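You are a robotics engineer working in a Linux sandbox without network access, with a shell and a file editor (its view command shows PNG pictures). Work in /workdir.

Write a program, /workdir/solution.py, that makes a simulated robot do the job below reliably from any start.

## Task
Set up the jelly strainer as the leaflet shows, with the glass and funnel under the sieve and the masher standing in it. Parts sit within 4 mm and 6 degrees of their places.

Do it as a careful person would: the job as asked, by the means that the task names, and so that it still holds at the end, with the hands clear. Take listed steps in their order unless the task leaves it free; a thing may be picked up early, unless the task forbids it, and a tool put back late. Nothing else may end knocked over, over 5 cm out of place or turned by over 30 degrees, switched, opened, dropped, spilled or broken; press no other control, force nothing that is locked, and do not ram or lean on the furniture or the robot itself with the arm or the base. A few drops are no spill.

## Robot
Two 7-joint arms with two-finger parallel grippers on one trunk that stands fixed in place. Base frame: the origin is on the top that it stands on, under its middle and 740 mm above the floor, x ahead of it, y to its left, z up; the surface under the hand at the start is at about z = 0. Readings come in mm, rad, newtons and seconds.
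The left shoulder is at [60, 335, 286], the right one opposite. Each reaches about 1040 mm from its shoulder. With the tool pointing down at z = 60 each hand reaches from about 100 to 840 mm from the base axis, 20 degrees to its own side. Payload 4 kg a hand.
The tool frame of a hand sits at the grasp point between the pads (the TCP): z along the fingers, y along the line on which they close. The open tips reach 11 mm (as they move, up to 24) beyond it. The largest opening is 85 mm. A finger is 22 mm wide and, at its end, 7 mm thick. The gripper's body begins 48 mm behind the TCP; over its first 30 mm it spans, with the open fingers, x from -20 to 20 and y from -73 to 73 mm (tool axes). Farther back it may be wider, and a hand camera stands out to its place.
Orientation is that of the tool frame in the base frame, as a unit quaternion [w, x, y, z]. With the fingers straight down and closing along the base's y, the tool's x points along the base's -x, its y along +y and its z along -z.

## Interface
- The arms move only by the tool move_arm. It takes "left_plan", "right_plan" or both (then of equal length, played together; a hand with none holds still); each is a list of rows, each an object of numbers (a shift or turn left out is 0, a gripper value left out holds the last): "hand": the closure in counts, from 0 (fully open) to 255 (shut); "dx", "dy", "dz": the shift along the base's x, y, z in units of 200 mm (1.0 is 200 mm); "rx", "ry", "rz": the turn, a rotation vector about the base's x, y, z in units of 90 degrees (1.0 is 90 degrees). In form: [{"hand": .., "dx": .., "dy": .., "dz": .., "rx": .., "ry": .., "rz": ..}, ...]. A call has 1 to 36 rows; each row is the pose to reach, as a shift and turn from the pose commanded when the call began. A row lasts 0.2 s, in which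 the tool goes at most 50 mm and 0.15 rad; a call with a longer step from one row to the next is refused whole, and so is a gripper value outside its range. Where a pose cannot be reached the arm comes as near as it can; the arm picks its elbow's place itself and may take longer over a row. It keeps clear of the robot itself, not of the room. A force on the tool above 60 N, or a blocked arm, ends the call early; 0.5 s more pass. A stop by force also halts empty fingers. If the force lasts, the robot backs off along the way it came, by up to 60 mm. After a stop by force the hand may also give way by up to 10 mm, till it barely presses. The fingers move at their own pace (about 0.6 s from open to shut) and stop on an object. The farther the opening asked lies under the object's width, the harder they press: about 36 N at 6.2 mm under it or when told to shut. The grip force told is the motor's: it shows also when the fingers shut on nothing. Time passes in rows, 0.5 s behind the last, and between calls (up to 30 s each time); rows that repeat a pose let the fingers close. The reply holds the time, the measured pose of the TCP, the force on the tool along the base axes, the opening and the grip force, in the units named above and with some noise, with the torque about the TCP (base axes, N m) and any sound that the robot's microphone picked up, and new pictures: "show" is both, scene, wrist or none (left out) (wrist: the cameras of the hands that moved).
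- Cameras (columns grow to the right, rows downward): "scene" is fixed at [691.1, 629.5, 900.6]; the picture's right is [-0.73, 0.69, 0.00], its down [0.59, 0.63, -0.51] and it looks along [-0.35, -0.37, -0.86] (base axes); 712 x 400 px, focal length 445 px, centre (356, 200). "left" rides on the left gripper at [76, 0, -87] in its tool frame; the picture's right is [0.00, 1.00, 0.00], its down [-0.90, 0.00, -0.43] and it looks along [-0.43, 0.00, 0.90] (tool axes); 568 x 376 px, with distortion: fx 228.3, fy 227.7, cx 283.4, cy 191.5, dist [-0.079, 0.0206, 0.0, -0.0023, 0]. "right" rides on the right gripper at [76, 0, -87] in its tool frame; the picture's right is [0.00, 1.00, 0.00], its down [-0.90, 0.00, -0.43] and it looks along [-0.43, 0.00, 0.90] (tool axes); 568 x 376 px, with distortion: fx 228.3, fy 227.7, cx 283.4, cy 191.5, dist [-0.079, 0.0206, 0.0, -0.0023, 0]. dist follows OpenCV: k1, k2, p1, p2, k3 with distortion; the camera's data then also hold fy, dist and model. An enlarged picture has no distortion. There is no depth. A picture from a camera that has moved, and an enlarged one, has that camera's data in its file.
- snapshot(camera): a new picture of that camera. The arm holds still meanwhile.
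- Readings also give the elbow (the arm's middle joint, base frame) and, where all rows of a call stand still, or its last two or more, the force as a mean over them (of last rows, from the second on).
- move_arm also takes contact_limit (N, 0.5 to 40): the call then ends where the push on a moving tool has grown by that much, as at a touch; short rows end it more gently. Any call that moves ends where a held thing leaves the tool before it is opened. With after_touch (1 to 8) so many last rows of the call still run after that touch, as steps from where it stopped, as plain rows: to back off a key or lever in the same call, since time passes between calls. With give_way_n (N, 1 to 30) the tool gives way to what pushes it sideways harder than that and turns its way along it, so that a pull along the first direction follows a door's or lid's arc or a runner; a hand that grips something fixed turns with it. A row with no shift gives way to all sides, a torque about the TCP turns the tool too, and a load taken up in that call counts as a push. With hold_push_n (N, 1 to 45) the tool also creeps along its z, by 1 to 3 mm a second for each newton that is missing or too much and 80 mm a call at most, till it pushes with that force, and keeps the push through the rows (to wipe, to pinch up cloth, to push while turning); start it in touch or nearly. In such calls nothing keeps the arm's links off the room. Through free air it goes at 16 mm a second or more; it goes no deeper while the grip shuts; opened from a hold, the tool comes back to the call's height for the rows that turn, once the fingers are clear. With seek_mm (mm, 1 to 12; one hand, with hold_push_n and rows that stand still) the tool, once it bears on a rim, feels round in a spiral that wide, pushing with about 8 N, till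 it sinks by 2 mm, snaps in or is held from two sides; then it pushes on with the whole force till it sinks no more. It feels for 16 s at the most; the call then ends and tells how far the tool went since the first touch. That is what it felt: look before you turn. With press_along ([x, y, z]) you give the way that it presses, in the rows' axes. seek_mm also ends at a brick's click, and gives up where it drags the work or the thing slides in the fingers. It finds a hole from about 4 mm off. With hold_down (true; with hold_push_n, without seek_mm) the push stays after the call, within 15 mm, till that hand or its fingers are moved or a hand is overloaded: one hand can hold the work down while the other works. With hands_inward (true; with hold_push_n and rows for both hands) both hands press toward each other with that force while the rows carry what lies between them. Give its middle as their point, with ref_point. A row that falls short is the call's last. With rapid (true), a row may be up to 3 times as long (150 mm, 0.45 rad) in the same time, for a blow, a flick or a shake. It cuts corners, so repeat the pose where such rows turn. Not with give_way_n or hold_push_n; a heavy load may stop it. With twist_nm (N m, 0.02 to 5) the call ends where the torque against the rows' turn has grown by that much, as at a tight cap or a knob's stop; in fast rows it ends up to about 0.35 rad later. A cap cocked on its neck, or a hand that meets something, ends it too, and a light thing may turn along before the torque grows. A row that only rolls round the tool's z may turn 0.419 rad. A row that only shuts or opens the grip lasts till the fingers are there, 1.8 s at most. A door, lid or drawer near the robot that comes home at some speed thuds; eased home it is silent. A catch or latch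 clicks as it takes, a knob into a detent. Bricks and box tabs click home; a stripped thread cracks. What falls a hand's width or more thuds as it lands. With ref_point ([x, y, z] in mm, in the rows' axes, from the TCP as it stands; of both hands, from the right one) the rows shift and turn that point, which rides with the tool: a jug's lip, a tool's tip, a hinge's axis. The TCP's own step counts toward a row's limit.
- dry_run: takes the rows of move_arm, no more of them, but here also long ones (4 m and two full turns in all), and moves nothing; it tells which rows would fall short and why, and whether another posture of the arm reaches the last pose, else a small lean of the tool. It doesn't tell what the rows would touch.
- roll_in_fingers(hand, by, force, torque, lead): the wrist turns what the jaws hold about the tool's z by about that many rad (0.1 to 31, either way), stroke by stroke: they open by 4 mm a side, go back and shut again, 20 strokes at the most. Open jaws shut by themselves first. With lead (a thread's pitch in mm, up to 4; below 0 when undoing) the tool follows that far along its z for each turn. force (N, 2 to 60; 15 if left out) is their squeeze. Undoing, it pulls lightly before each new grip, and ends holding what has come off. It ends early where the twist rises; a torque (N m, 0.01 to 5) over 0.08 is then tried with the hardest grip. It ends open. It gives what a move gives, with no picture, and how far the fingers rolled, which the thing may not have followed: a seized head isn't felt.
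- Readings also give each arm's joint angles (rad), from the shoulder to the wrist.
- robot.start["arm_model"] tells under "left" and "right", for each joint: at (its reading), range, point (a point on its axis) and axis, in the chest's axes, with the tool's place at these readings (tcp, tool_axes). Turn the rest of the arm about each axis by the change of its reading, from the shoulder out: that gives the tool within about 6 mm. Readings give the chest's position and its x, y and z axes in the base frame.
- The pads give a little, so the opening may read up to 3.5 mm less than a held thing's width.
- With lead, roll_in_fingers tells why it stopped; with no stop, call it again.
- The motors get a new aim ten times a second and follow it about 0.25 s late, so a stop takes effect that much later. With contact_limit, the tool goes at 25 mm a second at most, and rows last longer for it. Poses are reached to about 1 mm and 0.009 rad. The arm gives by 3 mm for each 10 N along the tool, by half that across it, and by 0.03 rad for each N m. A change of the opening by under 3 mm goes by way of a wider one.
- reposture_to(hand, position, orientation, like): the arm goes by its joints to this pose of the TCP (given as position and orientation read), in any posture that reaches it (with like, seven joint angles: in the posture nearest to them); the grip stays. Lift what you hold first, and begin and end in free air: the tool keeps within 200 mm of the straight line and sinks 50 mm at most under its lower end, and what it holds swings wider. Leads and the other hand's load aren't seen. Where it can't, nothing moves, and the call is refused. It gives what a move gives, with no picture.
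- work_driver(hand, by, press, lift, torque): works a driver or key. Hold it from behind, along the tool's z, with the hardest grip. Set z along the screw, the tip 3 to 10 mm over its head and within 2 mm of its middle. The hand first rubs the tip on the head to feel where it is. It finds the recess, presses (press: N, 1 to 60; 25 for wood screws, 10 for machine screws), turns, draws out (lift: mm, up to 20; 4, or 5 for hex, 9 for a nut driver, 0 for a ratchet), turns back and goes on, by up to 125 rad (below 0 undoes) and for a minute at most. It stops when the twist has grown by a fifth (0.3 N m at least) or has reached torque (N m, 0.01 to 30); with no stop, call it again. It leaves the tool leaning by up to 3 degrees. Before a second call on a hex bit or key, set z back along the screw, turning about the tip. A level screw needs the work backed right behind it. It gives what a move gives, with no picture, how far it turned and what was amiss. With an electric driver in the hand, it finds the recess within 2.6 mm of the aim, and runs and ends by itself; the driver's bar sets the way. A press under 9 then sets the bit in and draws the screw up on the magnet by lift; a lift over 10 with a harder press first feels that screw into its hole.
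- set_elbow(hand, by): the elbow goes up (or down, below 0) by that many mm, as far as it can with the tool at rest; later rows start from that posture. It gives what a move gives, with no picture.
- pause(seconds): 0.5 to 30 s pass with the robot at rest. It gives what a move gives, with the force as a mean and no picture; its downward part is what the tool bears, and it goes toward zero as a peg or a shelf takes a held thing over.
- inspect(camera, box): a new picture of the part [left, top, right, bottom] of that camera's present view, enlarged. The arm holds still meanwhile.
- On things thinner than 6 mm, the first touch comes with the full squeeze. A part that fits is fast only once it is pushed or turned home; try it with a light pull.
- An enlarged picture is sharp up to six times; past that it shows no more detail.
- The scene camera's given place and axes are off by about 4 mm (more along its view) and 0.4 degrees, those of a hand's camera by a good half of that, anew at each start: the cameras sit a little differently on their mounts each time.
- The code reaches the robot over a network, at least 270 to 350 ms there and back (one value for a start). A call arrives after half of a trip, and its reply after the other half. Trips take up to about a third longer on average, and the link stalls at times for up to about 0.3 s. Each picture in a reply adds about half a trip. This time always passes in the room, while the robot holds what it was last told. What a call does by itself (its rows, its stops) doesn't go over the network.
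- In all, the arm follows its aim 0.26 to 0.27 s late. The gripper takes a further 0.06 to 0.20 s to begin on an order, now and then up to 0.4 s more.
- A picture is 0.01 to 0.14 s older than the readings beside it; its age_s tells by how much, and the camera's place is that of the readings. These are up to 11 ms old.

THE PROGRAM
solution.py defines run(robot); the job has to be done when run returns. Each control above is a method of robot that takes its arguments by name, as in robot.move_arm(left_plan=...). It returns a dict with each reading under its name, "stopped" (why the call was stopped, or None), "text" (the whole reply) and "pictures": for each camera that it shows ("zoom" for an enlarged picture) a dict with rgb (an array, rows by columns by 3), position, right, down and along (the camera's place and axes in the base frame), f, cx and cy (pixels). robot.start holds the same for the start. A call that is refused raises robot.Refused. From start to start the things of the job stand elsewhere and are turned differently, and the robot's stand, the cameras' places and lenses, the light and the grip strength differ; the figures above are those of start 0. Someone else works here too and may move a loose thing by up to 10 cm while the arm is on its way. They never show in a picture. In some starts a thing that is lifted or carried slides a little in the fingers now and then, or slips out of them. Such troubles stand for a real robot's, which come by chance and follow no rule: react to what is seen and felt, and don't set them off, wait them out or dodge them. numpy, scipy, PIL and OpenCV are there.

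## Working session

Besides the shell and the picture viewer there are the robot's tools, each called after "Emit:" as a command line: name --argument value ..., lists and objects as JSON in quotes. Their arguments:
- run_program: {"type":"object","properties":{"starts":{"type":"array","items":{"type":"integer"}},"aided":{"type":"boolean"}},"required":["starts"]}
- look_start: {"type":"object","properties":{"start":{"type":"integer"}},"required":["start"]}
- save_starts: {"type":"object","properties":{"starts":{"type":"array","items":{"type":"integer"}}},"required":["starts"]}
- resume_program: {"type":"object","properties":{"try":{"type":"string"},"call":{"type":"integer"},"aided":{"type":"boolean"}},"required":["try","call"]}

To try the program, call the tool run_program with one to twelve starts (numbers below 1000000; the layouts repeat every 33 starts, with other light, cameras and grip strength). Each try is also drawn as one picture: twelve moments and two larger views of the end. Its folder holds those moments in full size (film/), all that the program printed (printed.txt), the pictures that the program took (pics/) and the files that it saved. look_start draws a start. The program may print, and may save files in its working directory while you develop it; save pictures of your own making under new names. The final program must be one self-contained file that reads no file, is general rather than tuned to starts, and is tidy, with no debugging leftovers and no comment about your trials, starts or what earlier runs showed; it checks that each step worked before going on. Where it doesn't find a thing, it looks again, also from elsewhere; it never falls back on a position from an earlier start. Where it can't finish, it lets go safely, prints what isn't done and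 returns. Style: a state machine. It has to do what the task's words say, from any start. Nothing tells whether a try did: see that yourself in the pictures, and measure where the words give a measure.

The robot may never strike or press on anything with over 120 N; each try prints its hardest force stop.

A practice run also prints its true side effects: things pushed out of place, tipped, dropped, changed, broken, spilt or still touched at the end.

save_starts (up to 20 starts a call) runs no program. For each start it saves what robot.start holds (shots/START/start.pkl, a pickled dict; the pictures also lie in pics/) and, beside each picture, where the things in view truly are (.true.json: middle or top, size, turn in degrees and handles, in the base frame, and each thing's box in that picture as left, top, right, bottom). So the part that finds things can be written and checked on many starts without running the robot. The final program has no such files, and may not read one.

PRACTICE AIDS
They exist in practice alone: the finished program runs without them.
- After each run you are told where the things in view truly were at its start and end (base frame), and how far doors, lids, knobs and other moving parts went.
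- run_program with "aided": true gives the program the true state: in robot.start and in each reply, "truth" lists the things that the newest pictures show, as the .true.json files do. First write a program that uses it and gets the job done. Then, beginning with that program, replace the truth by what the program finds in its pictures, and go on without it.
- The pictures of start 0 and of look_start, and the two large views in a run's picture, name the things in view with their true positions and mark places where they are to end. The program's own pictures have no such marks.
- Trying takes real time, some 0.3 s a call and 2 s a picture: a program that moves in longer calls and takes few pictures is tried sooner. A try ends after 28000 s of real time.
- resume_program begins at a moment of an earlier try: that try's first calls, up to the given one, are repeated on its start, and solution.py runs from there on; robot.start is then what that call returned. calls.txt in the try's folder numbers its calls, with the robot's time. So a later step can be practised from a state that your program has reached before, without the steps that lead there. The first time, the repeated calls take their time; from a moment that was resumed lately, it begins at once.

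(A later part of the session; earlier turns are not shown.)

```bash
cd /workdir; ls; ls src dev; wc -l src/*; cat src/a_head.py src/b_view.py src/c_motion.py
```

```text
dev
pics
runs
shots
solution.py
src
start0
v
dev:
brief.sh
build.sh
cam4r.npy
common.py
f1.py
f2.py
f3.py
g1.py
g2.py
g3.py
h1.py
h2.py
h3.py
h4.py
ik0.py
lib0.py
m1.py
m2.py
m3.py
m4.py
meas.py
mk2.py
mock.py
p2.py
p3.py
p4.py
prof.py
show.py
sol.py
summ.py
survey_run.py
tools.py
w1.py
w2.py
w3.py
z_debug.py

src:
a_head.py
b_view.py
c_motion.py
d_shapes.py
e_fit.py
f_find.py
g_bench.py
h_plan.py
i_job.py
   86 src/a_head.py
   82 src/b_view.py
  328 src/c_motion.py
  170 src/d_shapes.py
  133 src/e_fit.py
  112 src/f_find.py
  135 src/g_bench.py
  112 src/h_plan.py
  269 src/i_job.py
 1427 total
"""Sets up the jelly strainer in the leaflet's order: glass, funnel, legs, hoop, sieve, masher.

Parts are found by colour and measured by fitting their outlines to enlarged hand-camera
pictures. Every move is tried first on a model of the arms. Lengths are in mm, angles in rad.
A tool pose is (x, y, z, yaw, pitch, roll); all angles 0 is fingers down, camera looking ahead.
A part's pose is a 4 x 4 frame whose origin is the middle of its underside.
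"""
from collections import defaultdict
from contextlib import suppress
from dataclasses import dataclass
from enum import Enum, auto
from functools import cached_property
from itertools import product

import cv2
import numpy as np
from scipy.ndimage import grey_dilation
from scipy.optimize import least_squares
from scipy.spatial.transform import Rotation

UP = np.array([0.0, 0.0, 1.0])
FINGERS_DOWN = np.diag([-1.0, 1.0, -1.0])
DEG = np.pi / 180


class Setback(Exception):
    """A step did not go as it should."""


# ---------------------------------------------------------------- geometry

def unit(v):
    return v / np.maximum(np.linalg.norm(v, axis=-1, keepdims=True), 1e-9)


def wrap(angle, period=2 * np.pi):
    return (angle + period / 2) % period - period / 2


def heading(angle):
    angle = np.asarray(angle, float)
    return np.stack([np.cos(angle), np.sin(angle), np.zeros_like(angle)], -1)


def frame(origin=(0, 0, 0), axes=np.eye(3)):
    result = np.eye(4)
    result[:3, :3], result[:3, 3] = axes, origin
    return result


def upright(x, y, z=0.0, yaw=0.0):
    return frame((x, y, z), Rotation.from_rotvec(UP * yaw).as_matrix())


def place(pose, points):
    return np.asarray(points, float) @ pose[:3, :3].T + pose[:3, 3]


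def yaw_of(pose):
    return np.arctan2(pose[1, 0] - pose[0, 1], pose[0, 0] + pose[1, 1])


def lean_of(pose):
    return np.arccos(np.clip(pose[2, 2], -1, 1))


def gap(a, b):
    """The level distance between the origins of two frames."""
    return np.linalg.norm(a[:2, 3] - b[:2, 3])


def tool_axes(poses):
    return Rotation.from_euler("ZYX", poses[..., 3:]).as_matrix() @ FINGERS_DOWN


def tool_frame(pose):
    return frame(pose[:3], tool_axes(np.asarray(pose, float)))


def tool_pose(tool):
    return np.r_[tool[:3, 3], Rotation.from_matrix(tool[:3, :3] @ FINGERS_DOWN).as_euler("ZYX")]


def raised(pose, by):
    return pose + np.array([0, 0, by, 0, 0, 0.0])


# ---------------------------------------------------------------- pictures

def camera_frame(picture):
    axes = np.stack([picture["right"], picture["down"], picture["along"]], 1)
    return frame(picture["position"], Rotation.from_matrix(axes).as_matrix())


def table_grid(xs, ys):
    return np.stack(np.meshgrid(xs, ys, [0.0], indexing="ij"), -1)[:, :, 0]


def corners(xs, ys, zs):
    return np.array([(x, y, z) for x in xs for y in ys for z in zs], float)


def gripper_hulls(opening):
    """Convex pieces, in the tool frame, that cover what a hand's camera sees of its gripper."""
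    tip, half = tip_reach(opening), opening / 2
    knuckle = corners((-14, 15), (half, half + 27), (tip - 60, tip - 36))
    finger = [corners((-11.3, 11.3), (half - 0.3, half + 7.8), (tip - 38, tip + 0.5)),
              np.r_[corners((-8, 8), (half + 10,), (tip - 3,)),
                    corners((-9, 9), (half + 5, half + 17), (tip - 38,))],
              np.r_[knuckle, corners((-20, 20), (half / 4 + 4, 70), (-78, -62))]]
    palm = corners((-20, 38), (-42, 42), (-86, -70))
    return finger + [piece * (1, -1, 1) for piece in finger] + [palm]


class View:
    """A picture with the frame of its camera and, from a hand, that of the tool."""

    def __init__(self, picture, camera, tool=None, opening=None):
        self.picture, self.camera, self.tool, self.opening = picture, camera, tool, opening

    def project(self, points):
        local = (np.asarray(points, float) - self.camera[:3, 3]) @ self.camera[:3, :3]
        depth = np.maximum(local[..., 2], 1.0)
        x, y = np.clip(local[..., 0] / depth, -3, 3), np.clip(local[..., 1] / depth, -3, 3)
        lens = self.picture
        if "dist" in lens:
            k1, k2, p1, p2, k3 = lens["dist"]
            r2 = x * x + y * y
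            gain = 1 + r2 * (k1 + r2 * (k2 + r2 * k3))
            x, y = (x * gain + 2 * p1 * x * y + p2 * (r2 + 2 * x * x),
                    y * gain + 2 * p2 * x * y + p1 * (r2 + 2 * y * y))
        return np.stack([lens["cx"] + lens["f"] * x, lens["cy"] + lens.get("fy", lens["f"]) * y], -1)

    @cached_property
    def unhidden(self):
        """1 where the picture shows the room, 0 at its border and on the camera's own gripper."""
        mask = np.zeros(self.picture["rgb"].shape[:2], np.float32)
        mask[3:-3, 3:-3] = 1
        for hull in gripper_hulls(self.opening) if self.opening is not None else []:
            pixels = self.project(place(self.tool, hull)).round().astype(np.int32)
            cv2.fillConvexPoly(mask, cv2.convexHull(pixels), 0)
        return cv2.erode(mask, np.ones((5, 5), np.uint8))

    @cached_property
    def smooth(self):
        return cv2.GaussianBlur(self.picture["rgb"].astype(np.float32), (0, 0), 0.7) + 12

    @cached_property
    def colour(self):
        """Logarithmic redness, blueness and brightness: light and colour cast only shift them."""
        red, green, blue = np.log(self.smooth).transpose(2, 0, 1)
        return np.dstack([red - green, blue - green, (red + green + blue) / 3])

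    @staticmethod
    def sample(image, pixels):
        """The image's values at a two-dimensional array of pixels."""
        pixels = np.clip(pixels, -9, 9999).astype(np.float32)
        return cv2.remap(image, pixels[..., 0], pixels[..., 1], cv2.INTER_LINEAR,
                         borderMode=cv2.BORDER_REPLICATE)

    @cached_property
    def table_colour(self):
        """The commonest colour of the table top in front of the robot."""
        pixels = self.project(table_grid(np.arange(0, 560, 8), np.arange(-400, 560, 8)))
        colours = self.sample(self.colour, pixels)[self.sample(self.unhidden, pixels) > 0.5]
        likeness = np.linalg.norm(colours[::20, None, :2] - colours[::4, :2], axis=-1) < 0.04
        return np.median(colours[::4][likeness[likeness.sum(1).argmax()]], axis=0)


# ---------------------------------------------------------------- obstacles

class Rod:
    """A capsule round a line segment."""

    def __init__(self, start, end, radius):
        self.start, self.radius = np.array(start, float), radius
        self.span = np.array(end, float) - self.start

    def distance(self, points):
        offset = points - self.start
        share = np.clip(offset @ self.span / max(self.span @ self.span, 1e-6), 0, 1)
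        return np.linalg.norm(offset - share[..., None] * self.span, axis=-1) - self.radius


class Slab:
    """A box of the given half sizes, grown sideways by a radius: also a cylinder."""

    def __init__(self, pose, height, half=(0, 0), radius=0.0):
        self.inverse, self.height, self.half, self.radius = np.linalg.inv(pose), height, half, radius

    def distance(self, points):
        local = place(self.inverse, points)
        side = np.linalg.norm(np.maximum(abs(local[..., :2]) - self.half, 0), axis=-1) - self.radius
        over = abs(local[..., 2] - self.height / 2) - self.height / 2
        return np.hypot(np.maximum(side, 0), np.maximum(over, 0))


def clearance(obstacles, centres, radii):
    """The least distance from each set of balls to the obstacles."""
    least = np.full(centres.shape[:-2], 1000.0)
    for obstacle in obstacles:
        least = np.minimum(least, (obstacle.distance(centres) - radii).min(-1))
    return least


MAST = [Slab(frame(), 80, radius=48), Slab(upright(-22, 0), 108, half=(100, 33)),
        Rod((0, 0, 100), (-190, 0, 650), 25), Rod((-190, 0, 650), (-130, 0, 830), 75)]


# ---------------------------------------------------------------- the arms

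FULL_OPENING = 85.0
UPPER_ARM, FOREARM, WRIST_TO_TCP = 420.8, 314.4, 309.5


def tip_reach(opening):
    """How far the finger tips stand beyond the TCP."""
    return np.sqrt(57.0 ** 2 - (opening / 2 - 5.3) ** 2) - 32.5


def hand_balls(opening):
    """Balls (x, y, z, radius) in the tool frame that cover fingers, camera and wrist."""
    tip, half = tip_reach(opening), opening / 2
    balls = [(0, 0, -105, 44), (0, 0, -150, 46), (0, 0, -200, 48), (0, 0, -250, 52),
             (82, 0, -99, 32), (50, 0, -125, 25)]
    for side in (-1, 1):
        balls += [(x, side * (half + 4), tip - 7, 7) for x in (-5, 5)]
        balls += [(0, side * (half + 6), tip - 24, 12), (0, side * (half + 12), tip - 45, 19),
                  (0, side * (half / 2 + 29), -62, 25), (0, side * 42, -90, 24),
                  (55, side * 22, -165, 30)]
    return np.array(balls, float)


def load_balls(kind, held):
    return np.c_[place(held, kind.skin), np.full(len(kind.skin), 3.0)]


class Chain:
    """The kinematics of one arm, for many postures at once."""

    def __init__(self, model, chest):
        self.zero, self.limits = np.array(model["at"]), np.array(model["range"])
        self.points, self.tcp = place(chest, model["point"]), place(chest, model["tcp"])
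        self.axes = unit(np.array(model["axis"]) @ chest[:3, :3].T)
        self.tool = Rotation.from_matrix(chest[:3, :3] @ np.array(model["tool_axes"]).T).as_matrix()
        self.shoulder = np.r_[self.points[0, :2], self.points[1, 2]]
        self.sense = np.sign(self.axes[0, 2])
        self.skew = np.cross(np.eye(3), self.axes[:, None])

    def forward(self, joints):
        """The TCP, the tool's axes, and each joint's point and axis."""
        turn, shift = np.tile(np.eye(3), (len(joints), 1, 1)), np.zeros((len(joints), 3))
        points, axes = [], []
        for point, axis, skew, angle in zip(self.points, self.axes, self.skew, (joints - self.zero).T):
            points.append(turn @ point + shift)
            axes.append(turn @ axis)
            angle = angle[:, None, None]
            turn = turn @ (np.eye(3) + np.sin(angle) * skew + (1 - np.cos(angle)) * (skew @ skew))
            shift = points[-1] - turn @ point
        return turn @ self.tcp + shift, turn @ self.tool, np.stack(points, 1), np.stack(axes, 1)

    def converge(self, joints, poses, rounds):
        """Least joint steps to the poses, as the robot takes them, and the slack left there."""
        goal = tool_axes(poses)
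        for _ in range(rounds):
            tcp, tool, points, axes = self.forward(joints)
            error = np.c_[(poses[:, :3] - tcp) / 1000,
                          Rotation.from_matrix(goal @ tool.transpose(0, 2, 1)).as_rotvec()]
            slope = np.concatenate([np.cross(axes, tcp[:, None] - points) / 1000, axes], -1)
            normal = slope.transpose(0, 2, 1) @ slope + 2e-5 * np.eye(6)
            step = (slope @ np.linalg.solve(normal, error[..., None]))[..., 0]
            size = abs(step).max(1)
            joints = joints + step / np.maximum(size / 0.6, 1)[:, None]
        room = np.minimum(joints - self.limits[:, 0], self.limits[:, 1] - joints)
        room[:, [0, 2, 4, 6]] = (room[:, [0, 2, 4, 6]] + 0.05) / 3
        nimble = np.hypot(np.sin(joints[:, 1]), 0.6 * np.cos(joints[:, 2])) / 3 - 0.01
        slack = np.min([room.min(1), (joints[:, 3] - 0.3) / 2, nimble], axis=0)
        return joints, np.where(size < 0.05, slack, -1.0)

    def bearing(self, poses):
        return np.arctan2(poses[..., 1] - self.shoulder[1], poses[..., 0] - self.shoulder[0])

    def unwound(self, poses, twist=0.0):
        """The poses with their yaw counted so that the wrist's twist is nearest to the given one."""
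        poses = np.array(poses, float)
        middle = self.bearing(poses) + np.pi + twist
        poses[..., 3] = middle + wrap(poses[..., 3] - middle)
        return poses

    def posture(self, poses):
        """Joint angles with the elbow upright, and their slack."""
        wrist = poses[:, :3] - WRIST_TO_TCP * tool_axes(poses)[:, :, 2]
        bearing, offset = self.bearing(wrist), wrist - self.shoulder
        far = np.clip(np.linalg.norm(offset, axis=1), 200, 730)
        elbow = np.arccos((far ** 2 - UPPER_ARM ** 2 - FOREARM ** 2) / (2 * UPPER_ARM * FOREARM))
        lift = np.arccos(unit(offset)[:, 2]) - np.arcsin(FOREARM * np.sin(elbow) / far)
        bend = np.pi - lift - elbow + poses[:, 4] * np.cos(poses[:, 3] - bearing)
        none = np.zeros(len(poses))
        seed = np.c_[self.sense * bearing, lift, none, elbow, none, np.maximum(bend, 0.2),
                     self.sense * wrap(poses[:, 3] - bearing - np.pi)]
        return self.converge(seed, poses, 9)

    def follow(self, joints, paths):
        """The postures along each path of poses, and each path's least slack."""
        joints, postures, slacks = np.tile(joints, (len(paths), 1)), [], []
        for poses in paths.transpose(1, 0, 2):
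            joints, slack = self.converge(joints, poses, 3)
            postures.append(joints)
            slacks.append(slack)
        return np.stack(postures, 1), np.min(slacks, 0)

    def column(self):
        foot = self.shoulder * [1, 1, 0]
        return [Rod(foot, foot + 150 * UP, 53), Rod(self.shoulder - 60 * UP, self.shoulder, 68)]

    def rods(self, joints):
        """The whole arm as an obstacle."""
        tcp, tool, points, _ = (value[0] for value in self.forward(joints[None]))
        hand = frame(tcp, tool)
        return self.column() + [
            Rod(points[1], points[3], 68), Rod(points[3], points[5], 62), Rod(points[5], tcp, 55),
            Rod(*place(hand, [(0, -45, -60), (0, 45, -60)]), 35),
            Rod(*place(hand, [(75, 0, -99), (55, 0, -165)]), 48)]

    def room(self, joints, balls, obstacles):
        """The clearance of the arm and of balls that ride on the tool, for each posture."""
        tcp, tool, points, _ = self.forward(joints.reshape(-1, 7))
        carried = tcp[:, None] + balls[:, :3] @ tool.transpose(0, 2, 1)
        limbs = np.concatenate([np.linspace(points[:, 1], points[:, 3], 5, axis=1)[:, 2:4],
                                np.linspace(points[:, 3], points[:, 5], 5, axis=1)], 1)
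        least = np.minimum(clearance(obstacles + self.column(), carried, balls[:, 3]),
                           clearance(obstacles, limbs, 62))
        upper, offset = unit(points[:, 3] - points[:, 1])[:, None], carried - points[:, None, 1]
        along = np.clip((offset * upper).sum(-1, keepdims=True), 0, UPPER_ARM)
        own = np.linalg.norm(offset - along * upper, axis=-1) - balls[:, 3] - 50
        return np.minimum(least, own.min(1)).reshape(joints.shape[:-1])

    def strain(self, poses, rises, balls, obstacles):
        """How awkward each pose is at the worst of these heights over it; infinite if it won't do."""
        joints, slack = self.posture(np.concatenate([raised(poses, rise) for rise in rises]))
        room, reached = np.zeros(len(slack)), slack > 0.035
        if reached.any():
            room[reached] = self.room(joints[reached], balls, obstacles)
        cost = 2000 * np.maximum(0.16 - slack, 0) + 6 * np.maximum(30 - room, 0)
        return np.where(room > 3, cost, np.inf).reshape(len(rises), -1).max(0)

    def routes(self, start, goal, floor):
        """Ways up, across and down at several heights: straight, arched, or bowed round the column."""
        share = np.linspace(0, 1, 25)[1:, None]
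        hump, ends = np.sin(np.pi * share), np.array([start, goal])
        reach, bearing = np.linalg.norm(ends[:, :2] - self.shoulder[:2], axis=1), self.bearing(ends)
        for height, arch, bow in product(floor + np.array([0, 50, 110, 170, 260]), (0, 100), (None, 0, 80, -80)):
            first, last = (raised(end, max(height - end[2], 0)) for end in ends)
            across = first + share * (last - first)
            across[:, :3] += arch * hump * UP
            if bow is not None:
                radius = reach[0] + share * (reach[1] - reach[0]) + bow * hump
                arc = heading(bearing[0] + share[:, 0] * (bearing[1] - bearing[0]))
                across[:, :2] = (self.shoulder + radius * arc)[:, :2]
            yield np.r_[np.linspace(start, first, 5), across, np.linspace(last, goal, 5)[1:]]

    def route(self, joints, start, goal, balls, obstacles, floor=0.0):
        """The best clear way from start to goal as poses, or None."""
        start = self.unwound(start, self.sense * joints[6])
        paths = np.array(list(self.routes(start, self.unwound(goal), floor)))
        postures, slack = self.follow(joints, paths)
        room = self.room(postures, balls, obstacles)
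        steps = np.linalg.norm(np.diff(paths[..., :3], axis=1), axis=-1)
        cost = (steps.sum(1) + ((steps + 5) * (np.maximum(45 - room[:, 1:], 0) / 14) ** 3).sum(1)
                + 5000 * np.maximum(0.1 - slack, 0))
        needed = np.minimum(np.minimum(room[:, 0], np.maximum(room[:, -1], 5)) - 3, 8)
        cost[(slack < 0.012) | (room.min(1) < needed)] = np.inf
        best = cost.argmin()
        return paths[best] if np.isfinite(cost[best]) else None


class Arm:
    """One arm with its gripper and camera."""

    def __init__(self, robot, side):
        start = robot.start
        chest = frame(start["chest position"], np.array(start["chest axes"]).T)
        self.robot, self.side = robot, side
        self.chain = Chain(start["arm_model"][side], chest)
        self.outward = np.sign(self.chain.shoulder[1])
        self.rests = np.array([(*(self.chain.shoulder + 230 * heading(bearing))[:2], 400, np.pi + bearing, 0, 0)
                               for bearing in self.outward * np.array([0, 35, 70, 100, -30]) * DEG])
        self.load = self.held = None  # the kind of part in the fingers, and its frame in the tool's
        self.read(start)
        self.aim = self.tool
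        self.lens = start["pictures"][side]
        self.told_mount = np.linalg.inv(self.tool) @ camera_frame(self.lens)
        self.mount, self.calibrated = self.told_mount, False

    def read(self, reply):
        w, x, y, z = reply[f"{self.side}_orientation"]
        self.tool = frame(reply[f"{self.side}_position"], Rotation.from_quat([x, y, z, w]).as_matrix())
        self.joints = np.array(reply[f"{self.side}_joint angles"])
        self.opening = reply[f"{self.side}_gripper_width"]
        self.force = np.array(reply.get(f"{self.side}_mean force", reply[f"{self.side}_contact_force"]))

    @property
    def pose(self):
        return tool_pose(self.tool)

    def balls(self):
        balls = hand_balls(self.opening)
        return np.r_[balls, load_balls(self.load, self.held)] if self.load else balls

    def play(self, tools, opening=None, **options):
        """Runs through tool frames, one to a row. Returns why it ended early, or None."""
        for first in range(0, len(tools), 36):
            rows = []
            for tool in tools[first:first + 36]:
                shift = (tool[:3, 3] - self.aim[:3, 3]) / 200
                turn = Rotation.from_matrix(tool[:3, :3] @ self.aim[:3, :3].T).as_rotvec() / (np.pi / 2)
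                rows.append(dict(zip(("dx", "dy", "dz", "rx", "ry", "rz"), np.r_[shift, turn].tolist())))
            if opening is not None:
                rows[0]["hand"] = int(np.clip(round(255 * (1 - opening / FULL_OPENING)), 0, 255))
            reply = self.robot.move_arm(**{f"{self.side}_plan": rows}, **options)
            self.read(reply)
            trouble = reply["stopped"] or ("out of reach" if "out of reach" in reply["text"] else None)
            self.aim = self.tool if trouble else tool
            if trouble:
                return trouble
        return None

    def glide(self, poses, pace=45.0, **options):
        """Moves smoothly through the poses at up to pace mm a row."""
        poses = np.vstack([tool_pose(self.aim), poses])
        poses[:, 3] = np.unwrap(poses[:, 3])
        steps = np.diff(poses, axis=0)
        rows = np.maximum(np.linalg.norm(steps[:, :3], axis=1) / pace, abs(steps[:, 3:]).sum(1) / 0.14)
        marks = np.r_[0, np.cumsum(rows + 1e-9)]
        speeds = np.r_[0.5, np.ones(int(marks[-1])), 0.5]
        moments = np.cumsum(speeds) * marks[-1] / speeds.sum()
        samples = np.stack([np.interp(moments, marks, column) for column in poses.T], 1)
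        return self.play([tool_frame(pose) for pose in samples], **options)

    def shift(self, change, **options):
        """Changes the commanded pose by so much."""
        return self.glide([tool_pose(self.aim) + np.r_[change, np.zeros(6 - len(change))]], **options)

    def settle(self, pose, within=0.5):
        """Corrects the commanded pose until the measured one is the wanted one."""
        for _ in range(4):
            error = pose - self.pose
            error[3:] = wrap(error[3:])
            if np.linalg.norm(error * [1, 1, 0.5, 40, 40, 40]) < within:
                break
            trouble = self.shift(error, pace=4, contact_limit=6)
            if trouble:
                raise Setback(trouble)

    def set_opening(self, opening):
        return self.play([self.aim] * 2, opening)

    def rest(self):
        """Lets the arm come to rest, and reads it."""
        self.read(self.robot.pause(seconds=0.5))

    def raise_elbow(self, balls, obstacles):
        """Brings a leaning elbow upright, if there is room for it."""
        joints, slack = self.chain.posture(self.pose[None])
        now, upright_elbow = self.chain.forward(np.r_[self.joints[None], joints])[2][:, 3]
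        leaning = np.linalg.norm(upright_elbow - now) > 70 and upright_elbow[2] > now[2] + 2
        if leaning and slack[0] > 0 and self.chain.room(joints, balls, obstacles)[0] > 10:
            self.read(self.robot.set_elbow(hand=self.side, by=float(upright_elbow[2] - now[2] + 5)))

    def unwind(self):
        """Takes the plainest posture, with the tool where it is. Tells whether that was a change."""
        joints, slack = self.chain.posture(self.pose[None])
        if slack[0] <= 0 or abs(joints[0] - self.joints).max() < 0.3:
            return False
        x, y, z, w = Rotation.from_matrix(self.tool[:3, :3]).as_quat().tolist()
        self.read(self.robot.reposture_to(hand=self.side, position=self.tool[:3, 3].tolist(),
                                          orientation=[w, x, y, z], like=joints[0].tolist()))
        self.aim = self.tool
        return True

    def view(self, picture):
        tool = camera_frame(picture) @ np.linalg.inv(self.told_mount)
        return View(picture, tool @ self.mount, tool, self.opening)

    def look(self, points=None):
        """A new picture: the whole view, or enlarged on the given points."""
        if points is None:
            return self.view(self.robot.snapshot(camera=self.side)["pictures"][self.side])
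        size = np.array(self.lens["rgb"].shape[1::-1])
        pixels = View(self.lens, self.tool @ self.mount).project(points)
        low, high = np.clip(pixels.min(0), 0, size - 60), np.clip(pixels.max(0), 60, size)
        half = np.maximum(high - low, 60) / 2
        middle = np.clip((low + high) / 2, half, size - half)
        box = [int(edge) for edge in np.r_[middle - half, middle + half]]
        return self.view(self.robot.inspect(camera=self.side, box=box)["pictures"]["zoom"])
```

```bash
cd /workdir; cat src/g_bench.py src/h_plan.py
```

```text
# ---------------------------------------------------------------- the leaflet's steps

@dataclass(frozen=True, eq=False)
class Grip:
    """Where the pads take an upright part."""
    height: float
    widths: tuple        # between which the opening reads while they hold it
    opening: float       # on the way there and away
    radius: float = 0.0  # of the rim that they pinch; 0 if they span the part
    beyond: float = 0.0  # how far beyond the TCP they touch

    def tools(self):
        """The frames, in the part's own, that the tool may have."""
        sides = (90 * DEG, -90 * DEG) if self.radius else (90 * DEG,)
        for tilt in np.array([0, 12, -12, 24, -24, 34, -34]) * DEG:
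            height = self.height + (7 * abs(np.sin(tilt)) if self.radius else 0)
            for side in sides:
                yield tool_frame([-self.radius, 0, height, side, tilt, 0]) @ frame(-self.beyond * UP)


@dataclass(frozen=True, eq=False)
class Step:
    kind: Kind
    grip: Grip
    seat: np.ndarray     # where its underside belongs, in the foot's frame
    depth: float         # how far it goes in
    inside: Kind = None  # the part on which it is centred

    @property
    def lift(self):
        """How far the part has to rise to come free."""
        return 48 if self.kind is LEG else 20


GLASS_SEAT = FOOT_PLATE * UP
FUNNEL_SEAT = GLASS_SEAT + (GLASS.height - FUNNEL_LEDGE) * UP
HOOP_SEAT = (FOOT_PLATE + LEG_SHOULDER) * UP
SIEVE_SEAT = HOOP_SEAT + (HOOP.height - SIEVE_FLANGE) * UP
STEPS = [
    Step(GLASS, Grip(50, (46, 59), 80), GLASS_SEAT, 8),
    Step(FUNNEL, Grip(31, (72, 83), 85), FUNNEL_SEAT, FUNNEL_LEDGE, GLASS),
    *(Step(LEG, Grip(160, (6, 15), 36), socket + FOOT_PLATE * UP, SOCKET_TOP - FOOT_PLATE)
      for socket in TRIPOD),
    Step(HOOP, Grip(9.5, (3, 11), 28, 52.5, 17), HOOP_SEAT, LEG.height - LEG_SHOULDER),
    Step(SIEVE, Grip(73, (2, 15), 28, 49.3, 17), SIEVE_SEAT, SIEVE_FLANGE + 4, HOOP),
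    Step(MASHER, Grip(108, (20, 33), 55), SIEVE_SEAT + SIEVE_FLOOR * UP, SIEVE.height - SIEVE_FLOOR, SIEVE),
]


def alike(kind, pose):
    """The poses in which a thing of this kind looks as it does in the given one."""
    return [pose @ upright(0, 0, 0, turn) for turn in np.arange(0, 2 * np.pi - 0.01, kind.period or 15 * DEG)]


class Bench:
    """What is known of the things on the table."""

    def __init__(self):
        self.poses = {}                       # of the things that stand by themselves, by kind
        self.doubted = defaultdict(list)      # where a closer look did not show a kind
        self.stocked = list(BLOCK_HOLES)      # the holes of the block that hold a leg
        self.chosen = None                    # the hole of the leg that is being fetched
        self.built = {}                       # for each step done, its part's place in the foot's frame
        self.quinces, self.walls = [], []

    def wanted(self):
        """The kinds that have to be found, the plainest first."""
        needed = {FOOT} | {BLOCK if step.kind is LEG else step.kind for step in STEPS if step not in self.built}
        return [kind for kind in (FOOT, HOOP, FUNNEL, BLOCK, SIEVE, GLASS, MASHER) if kind in needed]

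    def take_stock(self, survey, columns, in_hand):
        """Finds everything anew. Returns the kinds that are missing."""
        if self.poses.pop(LEG, None) is not None:
            self.stocked.append(self.chosen)
        taken = MAST[:1] + columns
        self.quinces = [Slab(pose, QUINCE.height, radius=QUINCE.radius)
                        for pose, colour in survey.candidates(QUINCE, taken, 4) if colour > 0.4]
        missing = []
        for kind in self.wanted() + [LEAFLET]:
            pose = None if kind is in_hand else survey.find(kind, taken + self.quinces, self.doubted[kind])
            if pose is not None:
                if kind in (FOOT, BLOCK) and kind in self.poses:
                    pose = min(alike(kind, pose), key=lambda one: abs(wrap(yaw_of(one) - yaw_of(self.poses[kind]))))
                self.poses[kind] = pose
                taken = taken + self.solids(kind)
            elif kind not in (LEAFLET, in_hand):
                missing.append(kind)
        self.walls = []
        for outward in (1, -1):
            distance = max(survey.wall(outward), *(outward * pose[1, 3] + 250 for pose in self.poses.values()), 0)
            if np.isfinite(distance):
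                self.walls += [Slab(upright(0, outward * (distance + 200)), 2000, (2000, 200)),
                               Slab(upright(0, outward * distance, 600), 1400, (2000, 130))]
        return missing

    def solids(self, kind):
        pose = self.poses[kind]
        if kind is LEAFLET:
            slope = Rotation.from_rotvec((-np.arctan2(*(SHEET[2] - SHEET[1])[1:]), 0, 0)).as_matrix()
            return [Slab(pose @ frame((0, SHEET[0, 1], 0), slope), 305, (225, 6)),
                    Slab(pose @ upright(0, 70), kind.height, (225, 30))]
        if kind is BLOCK:
            return [Slab(pose, kind.height, (80, 35))] + [
                Slab(pose @ frame(hole), LEG.height, radius=LEG.radius) for hole in self.stocked]
        if kind is FOOT:
            return ([Slab(pose, FOOT_PLATE, radius=kind.radius)]
                    + [Slab(pose @ frame(socket), SOCKET_TOP, radius=12) for socket in TRIPOD]
                    + [Slab(pose @ frame(at), step.kind.height, radius=min(step.kind.radius, 56))
                       for step, at in self.built.items()])
        return [Slab(pose, kind.height, radius=kind.radius)]

    def obstacles(self, but=None):
        return MAST + self.walls + self.quinces + [
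            solid for kind in self.poses if kind is not but for solid in self.solids(kind)]

    def built_pieces(self):
        return [piece.shifted(at) for step, at in self.built.items() for piece in step.kind.pieces]

    def block_pieces(self):
        return BLOCK.pieces + [LEG.pieces[0].shifted(hole) for hole in self.stocked]

    def next_part(self, kind):
        """The pose of the part to be taken; of legs, the one in the block nearest to the foot."""
        if kind is LEG and LEG not in self.poses:
            self.stocked.sort(key=lambda hole: gap(self.poses[BLOCK] @ frame(hole), self.poses[FOOT]))
            self.chosen = self.stocked.pop(0)
            self.poses[LEG] = self.poses[BLOCK] @ frame(self.chosen)
        return self.poses[kind]

    def seat(self, step):
        """The pose in which a step's part belongs."""
        centres = [at for done, at in self.built.items() if done.kind is step.inside] or [step.seat]
        return self.poses[FOOT] @ upright(*centres[0][:2], step.seat[2])


# ---------------------------------------------------------------- planning for both arms

CARRY_HEIGHT = 130.0  # of the finger tips or the load over the table
HOVER = 28.0          # of a part over what it goes into


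class Team:
    """The two arms at the bench: where they can go, and how."""

    def __init__(self, robot, bench):
        self.bench, self.arms = bench, [Arm(robot, side) for side in ("left", "right")]
        self.first_views = [arm.view(arm.lens) for arm in self.arms]
        self.free = [arm for arm in self.arms  # an arm close to a wall stays still
                     if Survey(self.first_views).wall(arm.outward) > abs(arm.chain.shoulder[1]) + 210]

    def other(self, arm):
        return self.arms[arm is self.arms[0]]

    def obstacles(self, arm):
        other = self.other(arm)
        return self.bench.obstacles() + other.chain.rods(other.joints)

    @staticmethod
    def way(arm, joints, start, goals, balls, obstacles):
        """The number of the first goal that has a clear way, and that way; or None."""
        for number, goal in enumerate(goals):
            poses = arm.chain.route(joints, start, goal, balls, obstacles, balls[:, 2].max() + CARRY_HEIGHT)
            if poses is not None:
                return number, poses
        return None

    def travel(self, arm, goals):
        """Goes to the first of the goals that has a clear way, and returns its number."""
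        balls, obstacles = arm.balls(), self.obstacles(arm)
        arm.raise_elbow(balls, obstacles)
        found = self.way(arm, arm.joints, arm.pose, goals, balls, obstacles)
        if not found and arm.chain.room(arm.joints, balls, obstacles) > 25 and arm.unwind():
            found = self.way(arm, arm.joints, arm.pose, goals, balls, obstacles)
        trouble = arm.glide(found[1]) if found else f"the {arm.side} arm has no clear way"
        if trouble:
            raise Setback(trouble)
        return found[0]

    def rests(self, arm, work):
        """The arm's resting poses: first those that keep well away from the places of work."""
        rests = arm.rests[np.isfinite(arm.chain.strain(arm.rests, [0], arm.balls(), self.bench.walls))]
        away = np.min([np.linalg.norm(rests[:, :2] - pose[:2, 3], axis=1) for pose in work], axis=0)
        return rests[np.argsort(-np.minimum(away, 320), kind="stable")] if arm in self.free else []

    def park(self, arm, work):
        rests = self.rests(arm, work)
        if len(rests) and np.linalg.norm(rests[0, :3] - arm.pose[:3]) > 10:
            self.travel(arm, rests)

    def face(self, arm, point, before_camera, used=()):
        """Brings the point to that place before the camera, if it can from a side not yet used."""
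        poses = np.array([(0, 0, 0, yaw, pitch, 0) for yaw in np.arange(0, 360, 20) * DEG
                          for pitch in np.array([-10, 5, 20, 35]) * DEG])
        poses[:, :3] = point - tool_axes(poses) @ place(arm.mount, before_camera)
        cost = arm.chain.strain(poses, [-15, 0], arm.balls(), self.obstacles(arm)) + 100 * abs(poses[:, 4] - 0.2)
        for view in used:
            cost += 200 * np.exp(-wrap(poses[:, 3] - tool_pose(view.tool)[3]) ** 2 / 3)
        goals = cheapest(poses, cost, 6)
        if len(goals):
            self.travel(arm, goals)
            arm.rest()
        return len(goals) > 0

    @staticmethod
    def seatings(step, seat, held):
        """The tool's poses that would put the held part in the seat."""
        return np.array([tool_pose(pose @ np.linalg.inv(held)) for pose in alike(step.kind, seat)])

    def hovers(self, arm, start, step, seat, held, obstacles):
        """The tool's poses with the part over its seat, and what each costs from each start."""
        poses = arm.chain.unwound(self.seatings(step, seat, held))
        rises = [0, max(step.depth + HOVER, CARRY_HEIGHT - seat[2, 3])]
        strain = arm.chain.strain(poses, rises, hand_balls(step.grip.opening), obstacles)
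        twist = abs(arm.chain.unwound(start)[..., 3, None] - poses[:, 3])
        return raised(poses, step.depth + HOVER), strain + 20 * twist

    def picks(self, arm, step, part, seat):
        """The cost of taking the part to its seat with this arm, and the best frames to grip it in."""
        other = self.other(arm)
        rests = self.rests(other, [part, seat])
        parked = other.chain.posture(rests)[0][0] if len(rests) else other.joints
        obstacles = self.bench.obstacles(but=step.kind) + other.chain.rods(parked)
        balls, takes, costs = hand_balls(step.grip.opening), [], []
        for grip in step.grip.tools():
            poses = np.array([tool_pose(pose @ grip) for pose in alike(step.kind, part)])
            putting = self.hovers(arm, poses, step, seat, np.linalg.inv(grip), obstacles)[1].min(1)
            taking = arm.chain.strain(poses, [0, 70, CARRY_HEIGHT], balls, obstacles)
            takes.append(poses)
            costs.append(taking + putting + 500 * abs(poses[:, 4]))
        takes, costs, good = np.concatenate(takes), np.concatenate(costs), []
        for number in cheapest(np.arange(len(takes)), costs, 12):
            held, start = np.linalg.inv(tool_frame(takes[number])) @ part, raised(takes[number], step.lift)
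            goals = cheapest(*self.hovers(arm, start, step, seat, held, obstacles), 3)
            loaded = np.r_[balls, load_balls(step.kind, held)]
            if self.way(arm, arm.chain.posture(start[None])[0][0], start, goals, loaded, obstacles):
                good.append(number)
            if len(good) == 3:
                break
        stretch = 0.4 * max(gap(part, frame(arm.chain.shoulder)) - 450, 0)
        return costs[good].min(initial=np.inf) + stretch, [tool_frame(pose) for pose in takes[good]]


def cheapest(things, costs, count):
    order = np.argsort(costs)[:count]
    return things[order[np.isfinite(costs[order])]]
```

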